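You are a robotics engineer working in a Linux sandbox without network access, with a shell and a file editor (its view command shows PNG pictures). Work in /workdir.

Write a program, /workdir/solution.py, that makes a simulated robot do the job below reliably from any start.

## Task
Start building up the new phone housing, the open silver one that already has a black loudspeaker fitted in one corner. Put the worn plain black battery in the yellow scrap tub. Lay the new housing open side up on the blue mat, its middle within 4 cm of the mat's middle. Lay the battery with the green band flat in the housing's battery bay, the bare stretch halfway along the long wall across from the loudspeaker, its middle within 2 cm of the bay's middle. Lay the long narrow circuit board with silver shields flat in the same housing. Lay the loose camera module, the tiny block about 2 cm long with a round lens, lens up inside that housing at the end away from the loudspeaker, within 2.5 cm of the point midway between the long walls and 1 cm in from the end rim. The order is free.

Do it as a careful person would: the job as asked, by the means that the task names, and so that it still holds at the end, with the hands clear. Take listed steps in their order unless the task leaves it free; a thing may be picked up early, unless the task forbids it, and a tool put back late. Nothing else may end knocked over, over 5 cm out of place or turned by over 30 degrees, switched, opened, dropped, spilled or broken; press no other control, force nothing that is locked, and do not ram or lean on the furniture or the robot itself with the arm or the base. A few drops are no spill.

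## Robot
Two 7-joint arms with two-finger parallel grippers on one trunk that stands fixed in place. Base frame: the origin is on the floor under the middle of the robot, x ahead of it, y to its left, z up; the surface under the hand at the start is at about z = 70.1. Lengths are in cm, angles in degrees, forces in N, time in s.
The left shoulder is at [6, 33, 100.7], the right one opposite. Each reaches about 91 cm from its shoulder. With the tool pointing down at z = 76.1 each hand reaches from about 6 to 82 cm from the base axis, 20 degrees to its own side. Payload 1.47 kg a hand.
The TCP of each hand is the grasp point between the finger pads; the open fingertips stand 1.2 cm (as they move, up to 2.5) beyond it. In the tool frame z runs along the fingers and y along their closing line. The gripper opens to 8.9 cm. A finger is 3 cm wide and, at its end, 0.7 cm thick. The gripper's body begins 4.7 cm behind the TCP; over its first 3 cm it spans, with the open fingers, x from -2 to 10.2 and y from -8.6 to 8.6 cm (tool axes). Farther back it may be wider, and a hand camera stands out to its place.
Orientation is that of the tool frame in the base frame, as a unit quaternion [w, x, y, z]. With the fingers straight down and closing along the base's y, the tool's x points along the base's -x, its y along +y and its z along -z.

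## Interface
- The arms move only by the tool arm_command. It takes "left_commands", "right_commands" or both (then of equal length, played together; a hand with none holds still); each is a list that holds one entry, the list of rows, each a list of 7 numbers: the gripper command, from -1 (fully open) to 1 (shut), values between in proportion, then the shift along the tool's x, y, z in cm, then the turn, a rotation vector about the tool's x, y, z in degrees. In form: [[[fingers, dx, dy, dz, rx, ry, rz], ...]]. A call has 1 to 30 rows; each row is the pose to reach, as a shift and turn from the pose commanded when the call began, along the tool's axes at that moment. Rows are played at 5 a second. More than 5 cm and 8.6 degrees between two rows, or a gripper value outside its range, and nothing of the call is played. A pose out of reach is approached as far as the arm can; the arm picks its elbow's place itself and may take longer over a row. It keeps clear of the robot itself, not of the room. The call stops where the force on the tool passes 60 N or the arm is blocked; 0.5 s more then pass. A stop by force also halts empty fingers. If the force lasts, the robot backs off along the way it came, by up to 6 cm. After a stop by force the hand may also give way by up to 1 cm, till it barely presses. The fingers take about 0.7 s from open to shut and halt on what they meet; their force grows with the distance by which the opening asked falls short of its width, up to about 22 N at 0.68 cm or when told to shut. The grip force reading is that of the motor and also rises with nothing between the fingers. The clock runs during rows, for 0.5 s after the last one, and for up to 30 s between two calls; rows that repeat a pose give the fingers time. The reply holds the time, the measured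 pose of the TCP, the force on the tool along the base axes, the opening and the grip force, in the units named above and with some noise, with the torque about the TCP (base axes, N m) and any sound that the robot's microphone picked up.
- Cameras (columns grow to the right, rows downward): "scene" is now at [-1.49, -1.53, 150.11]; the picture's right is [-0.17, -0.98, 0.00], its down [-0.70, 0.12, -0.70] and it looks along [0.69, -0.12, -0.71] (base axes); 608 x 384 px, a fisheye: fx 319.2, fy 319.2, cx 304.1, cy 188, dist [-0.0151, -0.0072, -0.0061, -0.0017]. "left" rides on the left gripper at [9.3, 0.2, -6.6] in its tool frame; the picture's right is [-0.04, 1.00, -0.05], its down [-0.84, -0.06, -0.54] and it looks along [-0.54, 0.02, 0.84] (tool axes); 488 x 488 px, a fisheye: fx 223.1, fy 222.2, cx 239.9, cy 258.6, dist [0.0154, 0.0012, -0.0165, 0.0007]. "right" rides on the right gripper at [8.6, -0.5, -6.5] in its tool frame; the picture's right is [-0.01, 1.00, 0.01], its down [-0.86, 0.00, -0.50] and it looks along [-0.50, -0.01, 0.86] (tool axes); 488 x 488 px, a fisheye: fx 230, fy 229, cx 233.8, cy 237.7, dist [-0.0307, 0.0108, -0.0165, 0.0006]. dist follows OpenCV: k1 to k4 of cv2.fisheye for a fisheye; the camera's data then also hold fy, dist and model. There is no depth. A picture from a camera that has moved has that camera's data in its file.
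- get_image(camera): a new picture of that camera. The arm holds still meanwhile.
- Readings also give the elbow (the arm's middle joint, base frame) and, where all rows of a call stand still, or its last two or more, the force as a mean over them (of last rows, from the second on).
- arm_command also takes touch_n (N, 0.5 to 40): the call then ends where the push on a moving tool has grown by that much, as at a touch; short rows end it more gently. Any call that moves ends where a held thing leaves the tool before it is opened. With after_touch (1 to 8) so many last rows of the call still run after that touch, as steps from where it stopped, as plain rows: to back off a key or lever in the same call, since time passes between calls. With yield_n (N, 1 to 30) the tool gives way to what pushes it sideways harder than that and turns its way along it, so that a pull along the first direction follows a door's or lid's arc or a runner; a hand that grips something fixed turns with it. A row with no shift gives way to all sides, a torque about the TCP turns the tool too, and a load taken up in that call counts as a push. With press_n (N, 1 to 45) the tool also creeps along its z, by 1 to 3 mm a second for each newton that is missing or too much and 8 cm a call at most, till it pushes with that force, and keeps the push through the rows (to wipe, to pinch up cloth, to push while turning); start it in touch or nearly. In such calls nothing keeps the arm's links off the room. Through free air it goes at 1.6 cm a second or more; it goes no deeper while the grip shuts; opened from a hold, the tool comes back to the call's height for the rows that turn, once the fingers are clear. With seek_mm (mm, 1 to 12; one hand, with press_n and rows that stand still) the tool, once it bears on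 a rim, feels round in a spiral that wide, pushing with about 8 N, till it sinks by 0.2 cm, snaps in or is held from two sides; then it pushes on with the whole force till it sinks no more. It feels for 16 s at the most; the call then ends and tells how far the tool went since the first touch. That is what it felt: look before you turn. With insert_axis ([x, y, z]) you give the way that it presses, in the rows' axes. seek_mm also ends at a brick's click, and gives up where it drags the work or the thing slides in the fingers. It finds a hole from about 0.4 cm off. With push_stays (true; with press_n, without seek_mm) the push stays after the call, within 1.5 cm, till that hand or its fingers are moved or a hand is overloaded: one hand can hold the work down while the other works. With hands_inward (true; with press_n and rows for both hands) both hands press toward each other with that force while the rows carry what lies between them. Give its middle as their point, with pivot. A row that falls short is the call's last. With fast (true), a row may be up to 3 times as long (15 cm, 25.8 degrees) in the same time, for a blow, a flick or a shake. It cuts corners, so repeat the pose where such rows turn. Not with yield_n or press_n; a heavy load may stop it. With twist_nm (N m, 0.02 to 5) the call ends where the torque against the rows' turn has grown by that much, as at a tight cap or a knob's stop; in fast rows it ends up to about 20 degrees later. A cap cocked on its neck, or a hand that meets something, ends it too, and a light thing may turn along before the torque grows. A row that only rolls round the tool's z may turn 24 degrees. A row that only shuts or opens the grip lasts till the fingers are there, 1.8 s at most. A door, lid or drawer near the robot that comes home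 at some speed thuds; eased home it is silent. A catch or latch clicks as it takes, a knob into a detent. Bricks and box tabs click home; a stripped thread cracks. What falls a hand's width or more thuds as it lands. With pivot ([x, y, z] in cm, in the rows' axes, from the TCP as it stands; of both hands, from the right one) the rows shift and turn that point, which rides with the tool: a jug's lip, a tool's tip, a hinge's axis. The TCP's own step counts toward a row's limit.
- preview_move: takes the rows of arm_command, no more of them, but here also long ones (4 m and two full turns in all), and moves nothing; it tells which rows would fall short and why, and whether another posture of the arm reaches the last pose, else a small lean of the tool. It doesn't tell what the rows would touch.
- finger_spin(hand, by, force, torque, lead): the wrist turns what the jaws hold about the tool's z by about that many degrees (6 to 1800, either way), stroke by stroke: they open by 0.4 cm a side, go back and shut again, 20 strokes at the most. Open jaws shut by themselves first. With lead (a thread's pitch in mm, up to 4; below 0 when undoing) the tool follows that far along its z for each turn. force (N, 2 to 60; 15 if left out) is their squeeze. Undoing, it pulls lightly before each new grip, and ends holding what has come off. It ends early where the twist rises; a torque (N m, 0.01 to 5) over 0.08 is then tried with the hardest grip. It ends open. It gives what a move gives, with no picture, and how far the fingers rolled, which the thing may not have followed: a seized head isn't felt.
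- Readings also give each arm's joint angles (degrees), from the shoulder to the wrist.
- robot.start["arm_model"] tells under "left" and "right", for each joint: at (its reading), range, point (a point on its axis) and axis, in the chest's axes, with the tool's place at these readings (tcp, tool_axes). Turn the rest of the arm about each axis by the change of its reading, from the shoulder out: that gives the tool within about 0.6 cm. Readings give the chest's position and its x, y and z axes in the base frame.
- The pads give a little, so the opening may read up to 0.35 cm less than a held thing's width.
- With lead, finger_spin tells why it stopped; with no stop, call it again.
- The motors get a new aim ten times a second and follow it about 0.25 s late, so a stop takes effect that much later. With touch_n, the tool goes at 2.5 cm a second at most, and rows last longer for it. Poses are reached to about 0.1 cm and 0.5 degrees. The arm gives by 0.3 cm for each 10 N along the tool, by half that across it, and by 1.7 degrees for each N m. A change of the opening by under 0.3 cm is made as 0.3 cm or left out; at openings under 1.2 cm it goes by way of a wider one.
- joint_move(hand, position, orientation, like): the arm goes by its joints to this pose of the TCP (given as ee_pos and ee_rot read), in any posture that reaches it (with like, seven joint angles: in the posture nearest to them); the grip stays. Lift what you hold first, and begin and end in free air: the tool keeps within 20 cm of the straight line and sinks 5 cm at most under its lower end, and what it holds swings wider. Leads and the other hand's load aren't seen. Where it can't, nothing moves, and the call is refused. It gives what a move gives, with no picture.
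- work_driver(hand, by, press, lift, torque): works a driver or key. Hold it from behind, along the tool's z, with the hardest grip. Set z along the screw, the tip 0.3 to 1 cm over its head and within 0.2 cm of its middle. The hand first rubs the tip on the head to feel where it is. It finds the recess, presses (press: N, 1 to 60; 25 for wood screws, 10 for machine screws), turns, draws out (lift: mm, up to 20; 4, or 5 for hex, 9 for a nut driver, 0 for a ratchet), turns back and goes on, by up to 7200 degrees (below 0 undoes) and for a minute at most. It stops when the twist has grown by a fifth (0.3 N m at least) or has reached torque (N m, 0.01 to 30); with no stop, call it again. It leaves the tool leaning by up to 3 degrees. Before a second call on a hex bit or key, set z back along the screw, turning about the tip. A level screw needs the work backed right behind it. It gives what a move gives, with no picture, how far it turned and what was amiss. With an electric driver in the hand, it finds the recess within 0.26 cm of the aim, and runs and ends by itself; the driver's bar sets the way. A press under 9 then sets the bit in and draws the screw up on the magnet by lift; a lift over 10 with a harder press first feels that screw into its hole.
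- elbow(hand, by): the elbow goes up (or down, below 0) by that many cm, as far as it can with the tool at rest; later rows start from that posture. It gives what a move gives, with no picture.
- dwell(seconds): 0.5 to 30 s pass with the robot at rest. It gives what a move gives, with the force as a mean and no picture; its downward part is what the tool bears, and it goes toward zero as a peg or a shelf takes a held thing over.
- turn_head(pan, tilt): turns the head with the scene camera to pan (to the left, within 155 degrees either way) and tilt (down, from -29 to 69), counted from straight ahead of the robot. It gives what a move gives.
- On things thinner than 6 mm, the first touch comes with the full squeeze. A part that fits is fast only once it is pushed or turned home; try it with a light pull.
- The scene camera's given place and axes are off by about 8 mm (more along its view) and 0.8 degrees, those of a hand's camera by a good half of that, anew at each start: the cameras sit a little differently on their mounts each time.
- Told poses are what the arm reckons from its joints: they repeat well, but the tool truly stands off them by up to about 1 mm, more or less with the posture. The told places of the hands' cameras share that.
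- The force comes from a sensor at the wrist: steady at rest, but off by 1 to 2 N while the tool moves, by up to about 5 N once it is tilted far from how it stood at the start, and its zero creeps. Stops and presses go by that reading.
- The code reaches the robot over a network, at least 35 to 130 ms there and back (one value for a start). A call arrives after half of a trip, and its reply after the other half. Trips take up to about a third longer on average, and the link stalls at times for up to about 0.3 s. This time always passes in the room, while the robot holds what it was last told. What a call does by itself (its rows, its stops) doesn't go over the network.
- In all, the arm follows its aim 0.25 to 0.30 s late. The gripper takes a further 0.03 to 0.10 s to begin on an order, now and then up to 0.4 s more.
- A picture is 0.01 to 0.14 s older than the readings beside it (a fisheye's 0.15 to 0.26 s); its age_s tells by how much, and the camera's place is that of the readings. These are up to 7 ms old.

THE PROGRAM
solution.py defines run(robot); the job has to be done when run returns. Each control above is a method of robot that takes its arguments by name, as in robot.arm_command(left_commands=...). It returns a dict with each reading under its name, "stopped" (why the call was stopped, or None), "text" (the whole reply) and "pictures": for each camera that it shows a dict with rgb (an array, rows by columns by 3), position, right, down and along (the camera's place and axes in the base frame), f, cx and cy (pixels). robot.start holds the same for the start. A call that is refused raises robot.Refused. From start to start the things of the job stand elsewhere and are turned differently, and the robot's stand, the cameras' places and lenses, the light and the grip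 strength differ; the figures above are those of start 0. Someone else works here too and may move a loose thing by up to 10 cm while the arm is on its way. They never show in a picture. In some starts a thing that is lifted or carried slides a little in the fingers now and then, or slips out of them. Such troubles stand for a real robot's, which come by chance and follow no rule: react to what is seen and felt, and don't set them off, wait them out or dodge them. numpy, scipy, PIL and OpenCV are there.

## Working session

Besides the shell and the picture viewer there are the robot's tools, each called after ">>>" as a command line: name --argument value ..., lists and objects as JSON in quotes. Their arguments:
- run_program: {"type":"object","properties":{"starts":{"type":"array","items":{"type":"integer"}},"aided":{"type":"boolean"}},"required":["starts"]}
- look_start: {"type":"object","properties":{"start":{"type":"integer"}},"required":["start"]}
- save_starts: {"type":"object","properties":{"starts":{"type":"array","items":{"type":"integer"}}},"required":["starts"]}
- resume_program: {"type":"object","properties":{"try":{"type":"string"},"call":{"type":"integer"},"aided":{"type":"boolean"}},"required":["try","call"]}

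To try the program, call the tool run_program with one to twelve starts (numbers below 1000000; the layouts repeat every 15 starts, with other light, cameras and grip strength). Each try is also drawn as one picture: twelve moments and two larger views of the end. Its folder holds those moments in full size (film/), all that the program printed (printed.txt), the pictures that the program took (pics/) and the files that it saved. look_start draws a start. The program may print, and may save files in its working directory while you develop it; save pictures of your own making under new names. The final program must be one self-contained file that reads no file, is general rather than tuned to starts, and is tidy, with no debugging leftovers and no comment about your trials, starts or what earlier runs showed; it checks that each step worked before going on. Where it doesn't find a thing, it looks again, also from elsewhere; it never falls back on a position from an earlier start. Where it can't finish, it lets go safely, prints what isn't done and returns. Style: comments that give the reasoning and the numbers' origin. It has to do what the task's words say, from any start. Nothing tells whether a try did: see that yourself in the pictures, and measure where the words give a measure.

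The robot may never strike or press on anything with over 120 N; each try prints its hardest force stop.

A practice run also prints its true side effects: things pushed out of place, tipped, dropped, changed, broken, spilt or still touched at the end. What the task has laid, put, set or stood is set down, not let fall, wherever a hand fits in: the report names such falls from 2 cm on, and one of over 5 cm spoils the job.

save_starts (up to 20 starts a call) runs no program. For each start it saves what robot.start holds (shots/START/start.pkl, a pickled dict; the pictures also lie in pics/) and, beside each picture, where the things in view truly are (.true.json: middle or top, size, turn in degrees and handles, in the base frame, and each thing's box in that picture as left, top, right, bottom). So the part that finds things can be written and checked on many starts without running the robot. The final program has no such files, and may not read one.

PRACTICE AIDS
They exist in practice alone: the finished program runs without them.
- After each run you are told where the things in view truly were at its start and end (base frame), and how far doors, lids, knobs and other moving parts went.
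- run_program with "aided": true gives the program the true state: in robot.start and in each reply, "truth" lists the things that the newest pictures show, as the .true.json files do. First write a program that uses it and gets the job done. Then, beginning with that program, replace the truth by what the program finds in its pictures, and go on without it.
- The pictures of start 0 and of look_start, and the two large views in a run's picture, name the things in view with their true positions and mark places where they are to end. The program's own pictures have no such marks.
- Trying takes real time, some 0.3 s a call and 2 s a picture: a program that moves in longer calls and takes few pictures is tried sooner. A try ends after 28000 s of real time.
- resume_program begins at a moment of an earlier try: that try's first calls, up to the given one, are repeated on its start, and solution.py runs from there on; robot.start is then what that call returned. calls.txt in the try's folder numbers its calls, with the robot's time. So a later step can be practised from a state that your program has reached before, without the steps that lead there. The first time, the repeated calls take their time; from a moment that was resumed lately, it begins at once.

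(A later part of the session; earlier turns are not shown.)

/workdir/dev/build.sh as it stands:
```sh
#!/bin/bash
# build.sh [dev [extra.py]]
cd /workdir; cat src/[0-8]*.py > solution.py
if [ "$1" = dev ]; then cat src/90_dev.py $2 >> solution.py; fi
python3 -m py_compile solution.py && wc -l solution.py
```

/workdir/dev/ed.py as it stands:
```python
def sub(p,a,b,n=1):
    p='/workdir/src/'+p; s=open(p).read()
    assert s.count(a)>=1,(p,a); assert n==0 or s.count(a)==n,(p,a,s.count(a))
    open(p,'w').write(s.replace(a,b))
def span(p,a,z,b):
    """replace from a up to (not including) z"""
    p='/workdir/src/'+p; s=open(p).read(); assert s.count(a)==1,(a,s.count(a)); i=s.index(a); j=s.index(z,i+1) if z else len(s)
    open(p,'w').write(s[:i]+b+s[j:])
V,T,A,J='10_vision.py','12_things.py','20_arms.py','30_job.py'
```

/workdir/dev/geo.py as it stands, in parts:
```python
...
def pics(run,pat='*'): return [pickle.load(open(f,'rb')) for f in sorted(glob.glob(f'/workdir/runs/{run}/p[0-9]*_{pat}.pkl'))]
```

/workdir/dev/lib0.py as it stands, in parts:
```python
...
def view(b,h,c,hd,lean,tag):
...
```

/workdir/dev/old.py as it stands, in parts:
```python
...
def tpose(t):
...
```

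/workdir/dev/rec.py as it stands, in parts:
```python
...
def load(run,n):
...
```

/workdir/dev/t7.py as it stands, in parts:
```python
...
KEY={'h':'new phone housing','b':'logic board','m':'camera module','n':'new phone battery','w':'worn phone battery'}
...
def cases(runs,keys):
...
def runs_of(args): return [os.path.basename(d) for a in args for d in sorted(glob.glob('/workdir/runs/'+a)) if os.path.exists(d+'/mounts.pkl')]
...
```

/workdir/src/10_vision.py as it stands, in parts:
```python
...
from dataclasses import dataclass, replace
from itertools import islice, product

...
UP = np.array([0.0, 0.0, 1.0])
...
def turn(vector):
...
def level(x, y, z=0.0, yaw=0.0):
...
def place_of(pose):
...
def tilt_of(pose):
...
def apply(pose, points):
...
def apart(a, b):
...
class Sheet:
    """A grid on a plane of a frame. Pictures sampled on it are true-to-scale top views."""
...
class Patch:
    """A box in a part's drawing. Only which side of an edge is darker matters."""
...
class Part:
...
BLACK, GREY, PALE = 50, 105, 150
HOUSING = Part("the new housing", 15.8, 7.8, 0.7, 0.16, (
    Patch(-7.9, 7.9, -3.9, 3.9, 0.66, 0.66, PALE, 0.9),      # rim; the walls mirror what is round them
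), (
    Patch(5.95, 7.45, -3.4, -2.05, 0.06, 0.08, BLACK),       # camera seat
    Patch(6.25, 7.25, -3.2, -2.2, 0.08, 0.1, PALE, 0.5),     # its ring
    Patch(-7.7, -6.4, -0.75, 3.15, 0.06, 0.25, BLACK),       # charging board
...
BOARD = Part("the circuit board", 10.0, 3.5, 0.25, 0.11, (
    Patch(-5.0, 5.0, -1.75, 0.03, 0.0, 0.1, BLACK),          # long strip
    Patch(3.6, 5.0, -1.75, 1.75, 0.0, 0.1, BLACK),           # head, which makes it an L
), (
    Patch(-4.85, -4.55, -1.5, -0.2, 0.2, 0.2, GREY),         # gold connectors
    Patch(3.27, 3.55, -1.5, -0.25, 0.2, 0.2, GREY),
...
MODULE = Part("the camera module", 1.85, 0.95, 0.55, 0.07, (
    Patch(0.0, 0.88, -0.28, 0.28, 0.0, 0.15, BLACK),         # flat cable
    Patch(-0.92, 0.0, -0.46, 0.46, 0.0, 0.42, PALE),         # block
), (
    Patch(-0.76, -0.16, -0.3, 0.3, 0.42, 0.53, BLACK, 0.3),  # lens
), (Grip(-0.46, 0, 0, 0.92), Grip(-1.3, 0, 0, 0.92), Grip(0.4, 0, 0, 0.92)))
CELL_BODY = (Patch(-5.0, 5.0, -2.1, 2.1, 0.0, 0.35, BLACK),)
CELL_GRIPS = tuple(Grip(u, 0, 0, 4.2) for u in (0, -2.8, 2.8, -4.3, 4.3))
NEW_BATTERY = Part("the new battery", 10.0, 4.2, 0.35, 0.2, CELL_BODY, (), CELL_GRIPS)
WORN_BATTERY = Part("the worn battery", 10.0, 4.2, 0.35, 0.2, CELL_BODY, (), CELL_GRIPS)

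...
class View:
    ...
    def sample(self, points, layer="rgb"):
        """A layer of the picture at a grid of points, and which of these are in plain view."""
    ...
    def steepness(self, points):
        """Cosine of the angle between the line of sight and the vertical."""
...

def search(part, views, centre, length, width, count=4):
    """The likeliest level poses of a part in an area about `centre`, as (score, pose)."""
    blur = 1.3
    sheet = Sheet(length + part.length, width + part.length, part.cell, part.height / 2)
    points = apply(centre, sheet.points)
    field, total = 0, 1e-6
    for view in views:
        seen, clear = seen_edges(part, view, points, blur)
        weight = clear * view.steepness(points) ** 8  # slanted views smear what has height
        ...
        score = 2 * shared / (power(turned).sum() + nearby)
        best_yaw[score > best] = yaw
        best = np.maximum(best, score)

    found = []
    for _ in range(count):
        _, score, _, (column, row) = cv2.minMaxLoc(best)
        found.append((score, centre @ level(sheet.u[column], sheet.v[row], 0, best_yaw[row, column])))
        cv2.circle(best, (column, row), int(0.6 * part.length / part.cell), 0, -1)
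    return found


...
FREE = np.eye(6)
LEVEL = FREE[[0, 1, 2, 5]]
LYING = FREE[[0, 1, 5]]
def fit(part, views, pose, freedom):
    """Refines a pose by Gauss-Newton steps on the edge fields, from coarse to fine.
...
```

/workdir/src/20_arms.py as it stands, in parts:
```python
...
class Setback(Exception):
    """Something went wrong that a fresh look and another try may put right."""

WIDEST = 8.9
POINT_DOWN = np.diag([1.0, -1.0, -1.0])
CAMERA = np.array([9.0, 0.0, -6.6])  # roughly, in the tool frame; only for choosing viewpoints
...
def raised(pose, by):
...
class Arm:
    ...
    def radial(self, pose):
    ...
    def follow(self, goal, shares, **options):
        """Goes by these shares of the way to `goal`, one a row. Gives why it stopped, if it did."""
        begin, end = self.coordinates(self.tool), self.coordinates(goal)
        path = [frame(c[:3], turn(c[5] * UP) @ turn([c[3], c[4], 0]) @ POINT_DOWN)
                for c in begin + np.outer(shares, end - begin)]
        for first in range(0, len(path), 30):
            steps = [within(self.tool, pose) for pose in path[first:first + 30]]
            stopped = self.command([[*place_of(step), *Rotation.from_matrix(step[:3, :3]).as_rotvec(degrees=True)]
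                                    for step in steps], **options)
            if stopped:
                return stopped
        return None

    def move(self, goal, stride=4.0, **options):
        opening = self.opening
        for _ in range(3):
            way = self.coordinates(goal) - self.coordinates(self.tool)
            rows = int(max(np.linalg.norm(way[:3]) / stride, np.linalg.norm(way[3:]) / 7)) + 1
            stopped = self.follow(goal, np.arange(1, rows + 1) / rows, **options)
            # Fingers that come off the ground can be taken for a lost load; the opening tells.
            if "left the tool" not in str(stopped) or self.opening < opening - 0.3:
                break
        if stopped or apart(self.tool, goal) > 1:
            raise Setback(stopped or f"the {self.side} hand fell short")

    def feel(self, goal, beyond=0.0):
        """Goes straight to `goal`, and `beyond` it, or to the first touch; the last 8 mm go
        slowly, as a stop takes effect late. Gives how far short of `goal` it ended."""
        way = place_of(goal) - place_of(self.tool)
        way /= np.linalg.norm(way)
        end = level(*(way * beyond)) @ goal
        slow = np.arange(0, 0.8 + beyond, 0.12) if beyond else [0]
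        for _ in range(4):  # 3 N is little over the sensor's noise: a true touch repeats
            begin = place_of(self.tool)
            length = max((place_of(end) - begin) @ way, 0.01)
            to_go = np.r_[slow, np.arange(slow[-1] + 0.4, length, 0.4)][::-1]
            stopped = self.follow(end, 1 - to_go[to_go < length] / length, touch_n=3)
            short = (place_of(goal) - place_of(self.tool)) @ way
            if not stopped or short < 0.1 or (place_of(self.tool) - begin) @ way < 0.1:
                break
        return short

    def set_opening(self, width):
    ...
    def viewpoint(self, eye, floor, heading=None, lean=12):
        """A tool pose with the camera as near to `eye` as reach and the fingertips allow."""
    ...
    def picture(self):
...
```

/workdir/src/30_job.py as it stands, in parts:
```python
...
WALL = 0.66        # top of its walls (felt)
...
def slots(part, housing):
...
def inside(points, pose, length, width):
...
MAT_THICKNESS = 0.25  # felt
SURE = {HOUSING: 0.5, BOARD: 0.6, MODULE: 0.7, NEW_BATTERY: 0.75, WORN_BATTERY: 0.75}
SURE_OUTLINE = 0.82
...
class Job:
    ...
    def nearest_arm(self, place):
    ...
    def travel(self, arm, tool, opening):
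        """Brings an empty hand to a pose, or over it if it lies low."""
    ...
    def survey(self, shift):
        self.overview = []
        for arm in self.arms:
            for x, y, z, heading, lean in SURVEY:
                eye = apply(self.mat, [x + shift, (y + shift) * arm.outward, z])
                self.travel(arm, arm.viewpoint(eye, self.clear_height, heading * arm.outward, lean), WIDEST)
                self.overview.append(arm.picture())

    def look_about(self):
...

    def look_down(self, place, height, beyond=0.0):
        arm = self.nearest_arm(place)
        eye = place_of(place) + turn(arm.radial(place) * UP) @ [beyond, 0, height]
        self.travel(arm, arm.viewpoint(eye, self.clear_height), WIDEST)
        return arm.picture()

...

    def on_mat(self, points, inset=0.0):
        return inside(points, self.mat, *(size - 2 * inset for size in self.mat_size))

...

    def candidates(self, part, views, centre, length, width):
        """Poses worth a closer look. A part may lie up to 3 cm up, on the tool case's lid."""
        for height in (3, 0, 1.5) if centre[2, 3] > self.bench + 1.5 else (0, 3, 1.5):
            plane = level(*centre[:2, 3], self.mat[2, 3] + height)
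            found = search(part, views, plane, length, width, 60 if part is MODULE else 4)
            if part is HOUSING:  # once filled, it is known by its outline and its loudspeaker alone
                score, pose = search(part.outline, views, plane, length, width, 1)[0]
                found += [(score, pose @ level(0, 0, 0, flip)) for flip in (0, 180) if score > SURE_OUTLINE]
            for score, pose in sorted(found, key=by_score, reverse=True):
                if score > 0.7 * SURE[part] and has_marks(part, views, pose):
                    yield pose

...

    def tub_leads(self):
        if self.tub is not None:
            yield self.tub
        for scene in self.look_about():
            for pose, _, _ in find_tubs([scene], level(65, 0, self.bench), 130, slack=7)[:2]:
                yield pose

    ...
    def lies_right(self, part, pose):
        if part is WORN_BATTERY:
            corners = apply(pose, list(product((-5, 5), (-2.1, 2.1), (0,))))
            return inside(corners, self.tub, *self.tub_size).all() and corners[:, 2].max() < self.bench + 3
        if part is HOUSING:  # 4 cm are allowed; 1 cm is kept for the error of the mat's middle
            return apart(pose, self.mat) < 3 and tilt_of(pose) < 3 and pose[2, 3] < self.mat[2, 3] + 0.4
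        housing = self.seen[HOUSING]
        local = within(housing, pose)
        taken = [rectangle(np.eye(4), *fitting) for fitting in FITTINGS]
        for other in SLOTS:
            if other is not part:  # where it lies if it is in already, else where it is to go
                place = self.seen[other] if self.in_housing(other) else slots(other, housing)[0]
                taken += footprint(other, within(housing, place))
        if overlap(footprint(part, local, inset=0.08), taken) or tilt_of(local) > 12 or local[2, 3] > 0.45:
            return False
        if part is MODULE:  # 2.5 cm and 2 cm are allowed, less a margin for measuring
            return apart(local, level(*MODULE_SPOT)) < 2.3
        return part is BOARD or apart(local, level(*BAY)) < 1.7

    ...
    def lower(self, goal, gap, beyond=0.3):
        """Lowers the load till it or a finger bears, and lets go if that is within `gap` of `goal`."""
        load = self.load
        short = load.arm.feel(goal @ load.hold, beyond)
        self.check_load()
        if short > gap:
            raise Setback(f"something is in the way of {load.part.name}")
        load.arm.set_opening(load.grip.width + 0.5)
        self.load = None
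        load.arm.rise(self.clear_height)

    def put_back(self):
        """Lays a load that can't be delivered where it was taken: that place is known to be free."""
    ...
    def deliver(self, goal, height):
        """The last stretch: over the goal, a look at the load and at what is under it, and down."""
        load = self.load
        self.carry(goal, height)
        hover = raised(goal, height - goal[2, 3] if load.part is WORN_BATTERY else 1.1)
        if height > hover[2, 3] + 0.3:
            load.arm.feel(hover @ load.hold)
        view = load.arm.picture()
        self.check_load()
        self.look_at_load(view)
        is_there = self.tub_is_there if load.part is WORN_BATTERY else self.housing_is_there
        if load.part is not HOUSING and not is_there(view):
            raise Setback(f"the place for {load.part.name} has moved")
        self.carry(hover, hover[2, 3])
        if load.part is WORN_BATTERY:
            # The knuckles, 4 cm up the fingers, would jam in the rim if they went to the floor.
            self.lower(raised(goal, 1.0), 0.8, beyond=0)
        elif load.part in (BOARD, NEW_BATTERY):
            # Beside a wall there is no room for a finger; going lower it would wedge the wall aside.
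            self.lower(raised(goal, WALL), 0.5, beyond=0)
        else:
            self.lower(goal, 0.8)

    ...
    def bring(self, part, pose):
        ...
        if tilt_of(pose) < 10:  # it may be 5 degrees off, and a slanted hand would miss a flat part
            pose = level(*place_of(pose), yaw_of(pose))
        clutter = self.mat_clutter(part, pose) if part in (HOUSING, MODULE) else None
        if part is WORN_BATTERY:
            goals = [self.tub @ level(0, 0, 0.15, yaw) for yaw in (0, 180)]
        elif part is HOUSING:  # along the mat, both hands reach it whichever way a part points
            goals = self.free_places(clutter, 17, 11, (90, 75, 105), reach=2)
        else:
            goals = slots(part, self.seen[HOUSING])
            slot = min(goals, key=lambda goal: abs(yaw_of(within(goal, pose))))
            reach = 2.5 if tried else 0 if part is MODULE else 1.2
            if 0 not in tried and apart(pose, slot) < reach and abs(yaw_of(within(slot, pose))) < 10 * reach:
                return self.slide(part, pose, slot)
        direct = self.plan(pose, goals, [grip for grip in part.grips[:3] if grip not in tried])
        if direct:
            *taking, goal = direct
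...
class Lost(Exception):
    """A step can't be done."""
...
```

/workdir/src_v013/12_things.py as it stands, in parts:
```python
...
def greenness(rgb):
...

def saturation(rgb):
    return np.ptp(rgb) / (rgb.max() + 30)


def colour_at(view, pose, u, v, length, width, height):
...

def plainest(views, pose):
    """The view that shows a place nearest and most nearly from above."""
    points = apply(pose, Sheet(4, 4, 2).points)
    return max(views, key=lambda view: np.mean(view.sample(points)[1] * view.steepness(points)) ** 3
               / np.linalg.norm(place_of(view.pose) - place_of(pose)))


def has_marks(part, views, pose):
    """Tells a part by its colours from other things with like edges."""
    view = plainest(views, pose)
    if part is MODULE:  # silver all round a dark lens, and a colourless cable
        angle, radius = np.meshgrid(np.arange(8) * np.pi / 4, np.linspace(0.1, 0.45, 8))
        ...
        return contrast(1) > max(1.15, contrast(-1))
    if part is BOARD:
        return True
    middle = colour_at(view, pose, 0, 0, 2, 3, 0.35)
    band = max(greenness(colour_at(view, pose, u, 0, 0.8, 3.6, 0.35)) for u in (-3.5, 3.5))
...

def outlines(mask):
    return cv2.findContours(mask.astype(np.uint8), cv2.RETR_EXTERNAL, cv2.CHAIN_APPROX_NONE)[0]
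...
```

View /workdir/view/a.png

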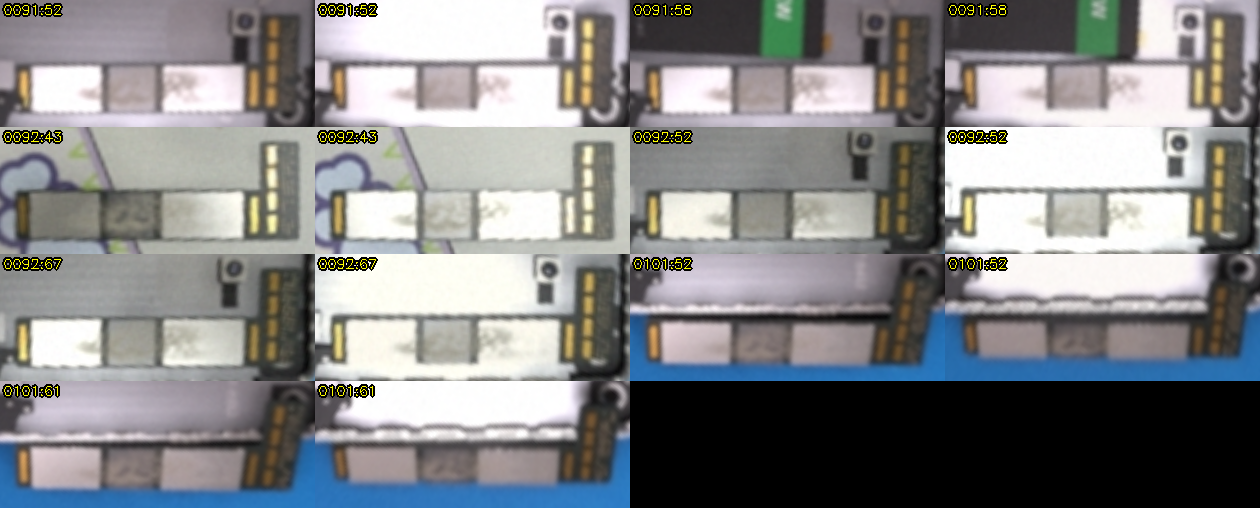

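```bash
cd /workdir/dev && cat > e15.py <<'EOF'
from ed import *
sub(V,'''NEW_BATTERY = Part("the new battery", 10.0, 4.2, 0.35, 0.2, CELL_BODY, (), CELL_GRIPS)
''','''GREEN_BAND = Patch(2.8, 4.25, -2.1, 2.1, 0.35, 0.35, GREY)
NEW_BATTERY = Part("the new battery", 10.0, 4.2, 0.35, 0.2, CELL_BODY, (GREEN_BAND,), CELL_GRIPS)
''')
sub(V,'from itertools import islice, product','from itertools import cycle, islice, product')
sub(V,'int(0.6 * part.length / part.cell), 0, -1)','int(1.1 / part.cell), 0, -1)')
sub(V,'length, width, count=4):','length, width, count):')
sub(T,'''def saturation(rgb):''','''def goldness(view, pose, u, v):
    """How golden the most golden sixth of a square of 1 cm is."""
    rgb = view.sample(apply(pose @ level(u, v), Sheet(1, 1, 0.08, 0.2).points))[0]
    red, green, blue = np.moveaxis(rgb, -1, 0)
    return np.percentile((np.minimum(red, 1.3 * green) - blue) / (rgb.max(axis=2) + 30), 84)


def saturation(rgb):''')
sub(T,'''def plainest(views, pose):
    """The view that shows a place nearest and most nearly from above."""
    points = apply(pose, Sheet(4, 4, 2).points)
    return max(views, key=lambda view: np.mean(view.sample(points)[1] * view.steepness(points)) ** 3
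               / np.linalg.norm(place_of(view.pose) - place_of(pose)))
''','''def plainest(views, pose):
    """The views in the order of how near and how nearly from above they show a place."""
    points = apply(pose, Sheet(4, 4, 2).points)
    return sorted(views, key=lambda view: -np.mean(view.sample(points)[1] * view.steepness(points)) ** 3
                  / np.linalg.norm(place_of(view.pose) - place_of(pose)))
''')
sub(T,'    view = plainest(views, pose)\n','    views = plainest(views, pose)[:2]\n    view = views[0]\n')
sub(T,'''    if part is BOARD:
        return True
''','''    if part is BOARD:  # gold connectors beside colourless shields; glare can bleach one or the other
        gold = [[goldness(view, pose, u, v) - max(goldness(view, pose, shield, -0.87) for shield in (-3.6, 2.2))
                 for u, v in ((-4.7, -0.87), (3.4, -0.87), (4.0, 0.8))] for view in views]
        return np.max(gold, axis=0).mean() > 0.07
''')
sub(J,'SURE = {HOUSING: 0.5, BOARD: 0.6, MODULE: 0.7, NEW_BATTERY: 0.75, WORN_BATTERY: 0.75}','SURE = {HOUSING: 0.5, BOARD: 0.5, MODULE: 0.7, NEW_BATTERY: 0.6, WORN_BATTERY: 0.75}')
span(J,'    def look_down(','    def on_mat','''    def look_down(self, place, height, beyond=0.0, aside=0.0):
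        arm = self.nearest_arm(place)
        eye = place_of(place) + turn(arm.radial(place) * UP) @ [beyond, aside, height]
        return self.look_from(arm, arm.viewpoint(eye, self.clear_height))

    def look_closely(self, place, tolerance=6, aside=0.0):
        """Two views from 17 cm up and 7 cm apart, which also tell height and tilt."""
        if self.close is None or apart(self.close[0], place) > tolerance:
            first, arm = self.look_down(place, 17, 2.5, aside), self.nearest_arm(place)
            second = self.look_from(arm, level(*(turn(arm.radial(place) * UP) @ [-7, 0, 0])) @ arm.tool)
            self.close = place, [first, second]
        return self.close[1]

''')
sub(J,'''                self.travel(arm, arm.viewpoint(eye, self.clear_height, heading * arm.outward, lean), WIDEST)
                self.overview.append(arm.picture())
''','''                tool = arm.viewpoint(eye, self.clear_height, heading * arm.outward, lean)
                self.overview.append(self.look_from(arm, tool))

    def look_from(self, arm, tool):
        with suppress(Shortfall):  # a picture from nearby serves as well
            self.travel(arm, tool, WIDEST)
        return arm.picture()
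''')
sub(A,'''WIDEST = 8.9
''','''class Shortfall(Setback):
    """A hand couldn't quite reach a pose."""


WIDEST = 8.9
''')
sub(A,'''        if stopped or apart(self.tool, goal) > 1:
            raise Setback(stopped or f"the {self.side} hand fell short")
''','''        if stopped:
            raise Setback(stopped)
        if apart(self.tool, goal) > 1:
            raise Shortfall(f"the {self.side} hand fell short")
''')
span(J,'    def candidates(','    def tub_leads','''    def candidates(self, part, views, centre, length, width, spacing=4):
        """Poses worth a closer look. A part may lie up to 3 cm up, on the tool case's lid."""
        for height in (3, 0, 1.5) if centre[2, 3] > self.bench + 1.5 else (0, 3, 1.5):
            plane = level(*centre[:2, 3], self.mat[2, 3] + height)
            found = search(part, views, plane, length, width, 60)
            if part is HOUSING:  # once filled, it is known by its outline and its loudspeaker alone
                score, pose = search(part.outline, views, plane, length, width, 1)[0]
                found += [(score, pose @ level(0, 0, 0, flip)) for flip in (0, 180) if score > SURE_OUTLINE]
            chosen = []
            for score, pose in sorted(found, key=by_score, reverse=True):
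                if (score > 0.7 * SURE[part] and all(apart(pose, other) > spacing for other in chosen)
                        and has_marks(part, views, pose)):
                    chosen.append(pose)
            yield from chosen[:4]

    def leads(self, part):
        """Places to look for a part: where it was, round that, then all over the bench."""
        everywhere = self.mat @ level(14, -4, 3 * (part is HOUSING)), 66, 84
        if part in self.seen:
            last = self.seen[part]
            yield last
            yield from islice(self.candidates(part, [self.look_down(last, 25)], last, 32, 32), 2)
            yield last
        else:
            yield from islice(self.candidates(part, self.overview, *everywhere), 3)
        self.survey(3)
        yield from islice(self.candidates(part, self.overview, *everywhere), 4)

    def refine(self, part, views, guess):
        """The part's pose, if the views show it near the guess."""
        for look, sure in ((part.outline, SURE_OUTLINE), (part, SURE[part])):
            # Among close neighbours a free height lets each view settle on another's edge.
            score, pose = max((fit(look, views, guess, freedom) for freedom in (LYING, LEVEL)), key=by_score)
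            if part is not MODULE and score > 0.7 * sure:
                tilted_score, tilted = fit(look, views, pose, FREE)
                if tilted_score > score and tilt_of(tilted) > 4.5:  # less is lost in the noise
                    score, pose = tilted_score, tilted
            if score > sure and has_marks(part, views, pose) and pose[2, 3] > self.bench - 0.6:
                return pose
        return None

    def measure(self, part, lead, aside=0.0):
        """The part's pose from a close look at a place, or None if it isn't near there."""
        views = self.look_closely(lead, aside=aside)
        pose = self.refine(part, views, lead)
        if pose is not None and apart(pose, lead) < 0.6:
            return pose
        poses = (self.refine(part, views, guess) for guess in self.candidates(part, views, lead, 20, 20, 1))
        return next((pose for pose in poses if pose is not None), None)

    def locate(self, part):
        for lead, aside in zip(self.leads(part), cycle((0, 4, -4))):  # from aside the glare is another
            pose = self.measure(part, lead, aside)
            if pose is not None and apart(pose, self.close[0]) > 6:
                pose = self.measure(part, pose, aside)
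            if pose is not None:
                self.seen[part] = pose
                return pose
            self.close = None
        raise Lost(f"{part.name} isn't to be found")

''')
# tub release
sub(J,'''        load.arm.set_opening(load.grip.width + 0.5)
        self.load = None
''','''        load.arm.set_opening(load.grip.width + 0.5)
        self.load = None
        if self.tub is not None and inside(place_of(goal), self.tub, *self.tub_size):
            load.arm.set_opening(load.grip.width - 1)  # opened, the knuckles may wedge and lift the tub
''')
sub(J,'''            self.lower(raised(goal, WALL), 0.5, beyond=0)''','''            self.lower(raised(goal, WALL + 0.08), 0.5, beyond=0)''')
sub(J,'''            goals = slots(part, self.seen[HOUSING])
''','''            housing = self.seen[HOUSING]
            goals = slots(part, raised(housing, self.mat[2, 3] - housing[2, 3]))  # felt is surer than seen
''')
EOF
python3 e15.py; timeout 570 python3 t7.py bn '009*' '010*' '014*'; grep -h "find_mat" ../runs/014*/log.txt | cut -c1-120
```

```text
FALSE 009_start1 23 b [ 16.55 -17.19   0.33  80.04  21.42] [(False, 0.5)]
FALSE 009_start1 34 b [-19.71 -13.02   0.24  -7.03   0.  ] [(False, 0.53)]
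FALSE 009_start1 39 b [  4.37 -15.94   0.24  -6.9    0.  ] [(False, 0.58)]
FALSE 009_start1 46 b [  2.54 -15.7    0.24  -6.98   0.  ] [(False, 0.58)]
FALSE 009_start1 54 b [-21.56 -14.2    0.18 106.73  10.  ] [(False, 0.52)]
FALSE 009_start2 24 b [-11.33  -5.32   0.32 -70.73   0.  ] [(False, 0.51)]
FALSE 009_start2 49 b [-15.65 -15.62  -0.53  16.47   7.02] [(False, 0.52)]
FALSE 010_start1 32 b [ 17.61 -18.1    0.14 -98.05  12.24] [(False, 0.51)]
FALSE 010_start1 40 b [-19.52 -10.96   0.25  -7.08   0.  ] [(False, 0.52)]
FALSE 010_start2 26 b [ -9.41 -10.74   0.33 -70.85   0.  ] [(False, 0.58)]
FALSE 010_start2 32 b [ -9.41 -10.73   0.32 -70.86   0.  ] [(False, 0.6)]
FALSE 010_start2 42 b [ -9.86  -4.64   0.34 -70.72   0.  ] [(False, 0.5)]
FALSE 010_start2 48 b [-11.11  -1.14   0.34 -70.85   0.  ] [(False, 0.57)]
FALSE 010_start2 62 b [-12.42 -14.94  -0.42  14.13   0.  ] [(False, 0.55)]
FALSE 014_start12 16 b [ 24.26  19.09   0.5  165.53   0.  ] [(False, 0.56)]
FALSE 014_start12 23 b [ 24.4   19.42   0.46 160.39  15.8 ] [(False, 0.54)]
FALSE 014_start12 54 b [20.32  2.2   0.29 75.37  0.  ] [(False, 0.56)]
FALSE 014_start12 62 b [20.26  0.92  0.27 73.26 17.18] [(False, 0.56)]
b pos 34 low [0.56 0.71 0.71 0.71 0.71 0.72] sd [0.04 0.06 0.08 0.39 4.3 ] neg 90 false [0.63 0.6  0.6  0.6  0.58]
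n pos 29 low [0.81 0.83 0.85 0.87 0.87 0.87] sd [0.06 0.07 0.08 0.43 1.13] neg 95 false [0.67 0.53 0.53 0.51 0.5 ]
467s
  7  13.3 = find_mat [v?] 70.10 -> [<54.28 14.57 70.10 y3.7 t0.0> 31.00 45.99] (0.0s) 
  7  13.3 = find_mat [v?] 70.10 -> [<53.00 3.90 70.10 y-7.0 t0.0> 30.77 46.37] (0.0s) 
 50  88.0 = find_mat [v1 v2 v3 v4 v5 ..] 71.64 -> [<52.29 3.20 71.64 y-7.4 t0.0> 30.51 45.62] (0.2s) 
  7  12.5 = find_mat [v?] 70.10 -> [<51.57 4.71 70.10 y-4.6 t0.0> 30.63 45.72] (0.0s) 
 50  85.9 = find_mat [v1 v2 v3 v4 v5 ..] 71.54 -> [<51.15 5.56 71.54 y-4.5 t0.0> 30.62 45.69] (0.1s) 
  7  13.5 = find_mat [v?] 70.10 -> [<43.16 15.23 70.10 y1.5 t0.0> 31.21 46.32] (0.0s) 
 47  78.7 = find_mat [v1 v2 v3 v4 v5 ..] 71.33 -> [<41.25 14.25 71.33 y-0.0 t0.0> 30.50 46.00] (0.1s) 
```

```bash
cd /workdir/dev && python3 - <<'EOF'
from ed import *
sub(T,'max(goldness(view, pose, shield, -0.87) for shield in (-3.6, 2.2))','max(abs(goldness(view, pose, shield, -0.87)) for shield in (-3.6, 2.2))')
EOF
sed 's/ el \[.*//' ../runs/014_start12/log.txt | sed -n 6,12p | cut -c1-140; timeout 570 python3 t7.py bm '009*' '010*' '014*'
```

```text
  7  13.3 = find_mat [v?] 70.10 -> [<53.00 3.90 70.10 y-7.0 t0.0> 30.77 46.37] (0.0s) 
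  8  17.3       . arm_c l [53.07  3.98 80.62] o 2.01 F [0.1 0.1 0.1] M [-0.02  0.02  0.01]
  9  22.6       . arm_c l [53.05  3.88 74.16] o 2.01 F [-0.1  0.2  0.6] M [-0.02 -0.01  0.  ]
  9  22.6 = feel left <53.00 3.90 74.12 y-7.0 t0.0> -> 0.04 (0.0s) 
  9  22.6 > survey  0
 10  25.1       . arm_c l [53.04  3.91 80.48] o 2.01 F [ 0.   0.  -0.3] M [-0.01 -0.01  0.  ]
 11  27.1       . arm_c l [49.48 19.81 89.81] o 8.84 F [ 0.6  0.  -0.3] M [-0.01  0.06 -0.01]
OFF 009_start1 58 b [ 0.03  0.3  -0.16 -4.8   0.  ] tilt 5
FALSE 014_start8 25 m [ 7.02 -8.44  2.47 39.36  0.  ] [(False, 0.7)]
b pos 33 low [0.52 0.56 0.71 0.71 0.71 0.72] sd [0.04 0.07 0.07 0.37 4.35] neg 90 false [0.56 0.5  0.5  0.49 0.49]
m pos 25 low [0.8  0.83 0.86 0.87 0.87 0.88] sd [0.05 0.05 0.1  1.08 0.  ] neg 99 false [0.7  0.56 0.55 0.55 0.55]
418s
```

```bash
cd /workdir/dev && timeout 575 python3 t7.py wh '009*' '014*'
```

```text
FALSE 009_start1 61 w [-22.91 -45.57   0.77 -60.07  33.61] [(True, 0.84)]
FALSE 009_start2 38 w [ 14.6   22.78  -0.77 -32.69   0.  ] [(False, 0.77)]
FALSE 009_start2 43 w [ 14.59  22.81  -0.72 -32.68   0.  ] [(False, 0.77)]
FALSE 009_start2 49 w [ 14.67  22.89  -0.75 -32.86   0.  ] [(False, 0.75)]
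FALSE 009_start2 52 w [  7.79  28.63   0.3  -81.1    0.  ] [(False, 0.83)]
FALSE 009_start2 92 w [-6.44 35.95  0.28 47.79  9.87] [(False, 0.75)]
FALSE 014_start12 64 w [-65.24 -46.17 -23.65 -76.3    0.  ] [(False, 0.91)]
FALSE 014_start12 70 w [-48.41 -48.69 -25.19  -4.94  13.27] [(False, 0.76)]
FALSE 014_start5 41 w [ 2.84 37.53 -0.66 23.3   7.33] [(False, 0.77)]
FALSE 014_start5 53 w [-23.27  37.17  -0.36  80.54   0.  ] [(False, 0.84)]
FALSE 014_start8 46 w [-32.09 -17.53   0.16  26.92   0.  ] [(False, 0.78)]
FALSE 014_start8 58 w [-12.43 -45.61  -0.02  27.37   0.  ] [(False, 0.8)]
FALSE 014_start8 81 w [-12.39 -45.64   0.2   26.67   5.76] [(False, 0.8)]
w pos 10 low [0.9  0.93 0.94 0.97 0.97 0.97] sd [0.07 0.08 0.12 0.26 2.58] neg 78 false [0.91 0.88 0.84 0.84 0.84]
h pos 30 low [0.67 0.67 0.69 0.69] sd [0.05 0.05 0.04 0.31 0.  ] neg 58 false [0.47 0.46 0.38 0.35 0.34]
426s
```

```bash
cd /workdir/dev && python3 rec.py 4 0.65 014_start12:64 009_start2:38 014_start5:41 014_start8:46
```

```text
(no output)
```

View /workdir/view/a.png

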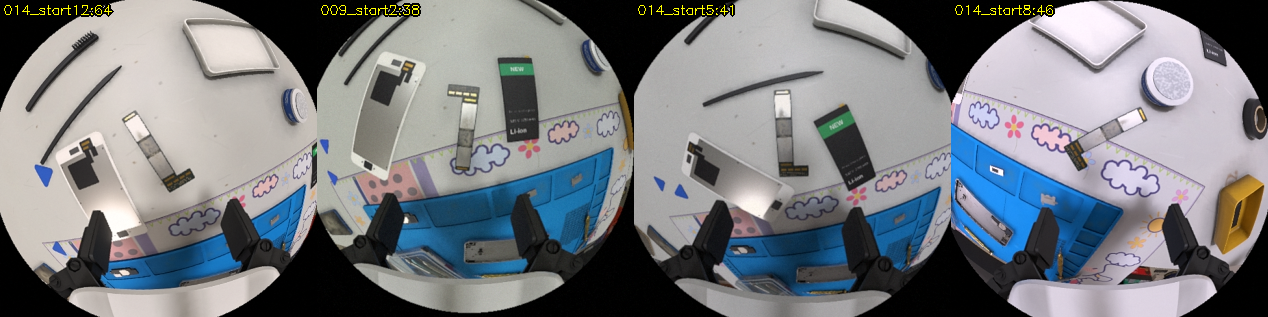

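```bash
cd /workdir/dev && cat > e16.py <<'EOF'
from ed import *
span(T,'    middle = colour_at(view, pose, 0, 0, 2, 3, 0.35)','def outlines','''    # A battery is colourless; the worn one has no green, even just beyond its ends.
    black = [colour_at(view, pose, u, 0, 1.5, 3.4, 0.35) for u in (-3.5, -1, 1.5)]
    stripes = [3.5] if part is NEW_BATTERY else np.linspace(-5.5, 5.5, 12)
    green = max(greenness(colour_at(view, pose, u, 0, 0.5, 3.6, 0.35)) for u in stripes) - greenness(black[1])
    return max(map(saturation, black)) < 0.3 and (green > 0.1) == (part is NEW_BATTERY)


''')
span(J,'    def refine(','    def locate(','''    def refine(self, part, views, guess):
        """(by how much the likeness is more than enough, pose), if the part shows near the guess."""
        for look, sure in ((part.outline, SURE_OUTLINE), (part, SURE[part])):
            # Among close neighbours a free height lets each view settle on another's edge.
            score, pose = max((fit(look, views, guess, freedom) for freedom in (LYING, LEVEL)), key=by_score)
            if part is not MODULE and score > 0.7 * sure:
                tilted_score, tilted = fit(look, views, pose, FREE)
                if tilted_score > score and tilt_of(tilted) > 4.5:  # less is lost in the noise
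                    score, pose = tilted_score, tilted
            if score > sure and has_marks(part, views, pose) and pose[2, 3] > self.bench - 0.6:
                return score - sure, pose
        return None

    def measure(self, part, lead, aside=0.0):
        """The part's pose from a close look at a place, or None if it isn't near there."""
        views = self.look_closely(lead, aside=aside)
        margin, pose = unmoved = self.refine(part, views, lead) or (0, None)
        if margin > 0.12 and apart(pose, lead) < 0.6:
            return pose
        matches = (self.refine(part, views, guess) for guess in self.candidates(part, views, lead, 20, 20, 1))
        return max(unmoved, next(filter(None, matches), unmoved), key=by_score)[1]

''')
sub(J,'MODULE: 0.7,','MODULE: 0.72,')
sub(A,'if not stopped or short < 0.1 or (place_of','if not stopped or (place_of')
EOF
python3 e16.py; cat > t9.py <<'EOF'
from t7 import *
for run,a,k,part,T,d,c,j,vs,tilt in cases(runs_of(['009*','014*']),'w'):
    if d<7: print(run,a,S.has_marks(part,vs,T),np.array([S.greenness(S.colour_at(vs[0],T,u,0,.5,3.6,.35)) for u in (-5.5,-4.5,0,4.5,5.5)]))
EOF
python3 t9.py; timeout 500 python3 t7.py w '009_start2' '014_start[58]'; cd ..; dev/build.sh dev
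```

```text
009_start1 23 True [-0.04 -0.03 -0.04 -0.06 -0.06]
009_start1 28 True [-0.04 -0.04 -0.04 -0.05 -0.07]
009_start1 32 True [-0.28 -0.04 -0.05 -0.09 -0.31]
009_start1 77 True [-0.28 -0.04 -0.05 -0.08 -0.33]
009_start2 22 True [-0.25 -0.    0.02  0.03 -0.22]
014_start12 18 True [-0.28 -0.01 -0.01 -0.01 -0.25]
014_start5 18 True [-0.26 -0.02 -0.03 -0.02 -0.29]
014_start5 55 True [-0.26 -0.04 -0.03 -0.03 -0.22]
014_start8 18 True [-0.32  0.01 -0.    0.   -0.29]
014_start8 23 True [-0.29 -0.04 -0.04 -0.07 -0.34]
FALSE 009_start2 49 w [25.6  10.8   2.51 22.27  0.  ] [(False, 0.89)]
FALSE 009_start2 52 w [  7.79  28.63   0.3  -81.1    0.  ] [(False, 0.83)]
FALSE 009_start2 59 w [ 23.17  35.63   1.96 -77.13  20.7 ] [(False, 0.87)]
FALSE 009_start2 64 w [ 23.17  35.52   1.96 -75.7   19.9 ] [(False, 0.85)]
FALSE 014_start5 48 w [17.57 35.17  2.89 71.01  0.  ] [(False, 0.85)]
FALSE 014_start8 46 w [-32.09 -17.53   0.16  26.92   0.  ] [(False, 0.78)]
w pos 5 low [0.93 0.97 0.98] sd [0.1  0.06 0.11 0.26 2.58] neg 48 false [0.89 0.87 0.86 0.85 0.85]
96s
1466 solution.py
```

```bash
cd /workdir/dev && cat > t9.py <<'EOF'
from t7 import *
R=[];Fs=[]
def dark(vs,P): return [round(float(S.colour_at(v,P,-1,0,6,3.4,.35).mean())) for v in vs]
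for run,a,k,part,T,d,c,j,vs,tilt in cases(runs_of(['009*','010*','014*']),'wn'):
    if d<7: R.append(dark(vs,T))
    if k=='w' and (run[:3]+run[9:],a) in (('0092',49),('0092',52),('0092',59),('0145',48),('0148',46)):
        P=j.measure(part,S.level(*c[:2],j.mat[2,3]))
        if P is not None: print(run,a,dark(vs,P),S.apart(P,S.level(*c)))
print(sorted(R,key=min)[-12:])
for r in range(8):
    run=f'005_start{r}'; ps=[p for p in pics(run) if p['cam']!='scene']; vs=[view(p,run) for p in ps]
    tr={}
    for p in ps: tr.update(p['truth'] if isinstance(p['truth'],dict) else {t['name']:t for t in p['truth']})
    print(run,[dark(S.plainest(vs,tpose(tr[KEY[k]]))[:3],tpose(tr[KEY[k]])) for k in 'wn'])
EOF
python3 t9.py
```

```text
009_start2 49 [144, 0] 14.226591344525056
009_start2 52 [59, 0] 14.287592628060834
009_start2 59 [110, 1] 17.398204895167407
014_start5 48 [195, 129] 13.49288471553945
014_start8 46 [247, 0] 12.044081698016656
[[59, 68], [59, 67], [59, 67], [59, 64], [61, 61], [61, 70], [61, 79], [62, 70], [62, 70], [63, 69], [66, 72], [73, 86]]
005_start0 [[71, 66, 45], [62, 65, 73]]
005_start1 [[57, 57, 67], [60, 64, 67]]
005_start2 [[51, 55, 62], [62, 61, 52]]
005_start3 [[57, 58, 32], [62, 64, 55]]
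005_start4 [[53, 48, 64], [54, 58, 57]]
005_start5 [[45, 45, 45], [48, 48, 37]]
005_start6 [[55, 54, 53], [52, 51, 58]]
005_start7 [[56, 51, 65], [58, 62, 71]]
```

```bash
cd /workdir/dev && python3 - <<'EOF'
from ed import *
sub(T,'# A battery is colourless; the','# A battery is black (grey levels of 45 to 85); the')
sub(T,'''    return max(map(saturation, black)) < 0.3 and (green > 0.1) == (part is NEW_BATTERY)''','''    return (all(rgb.mean() < 125 and saturation(rgb) < 0.3 for rgb in black)
            and (green > 0.1) == (part is NEW_BATTERY))''')
EOF
cd ..; dev/build.sh dev
```

```text
1467 solution.py
```

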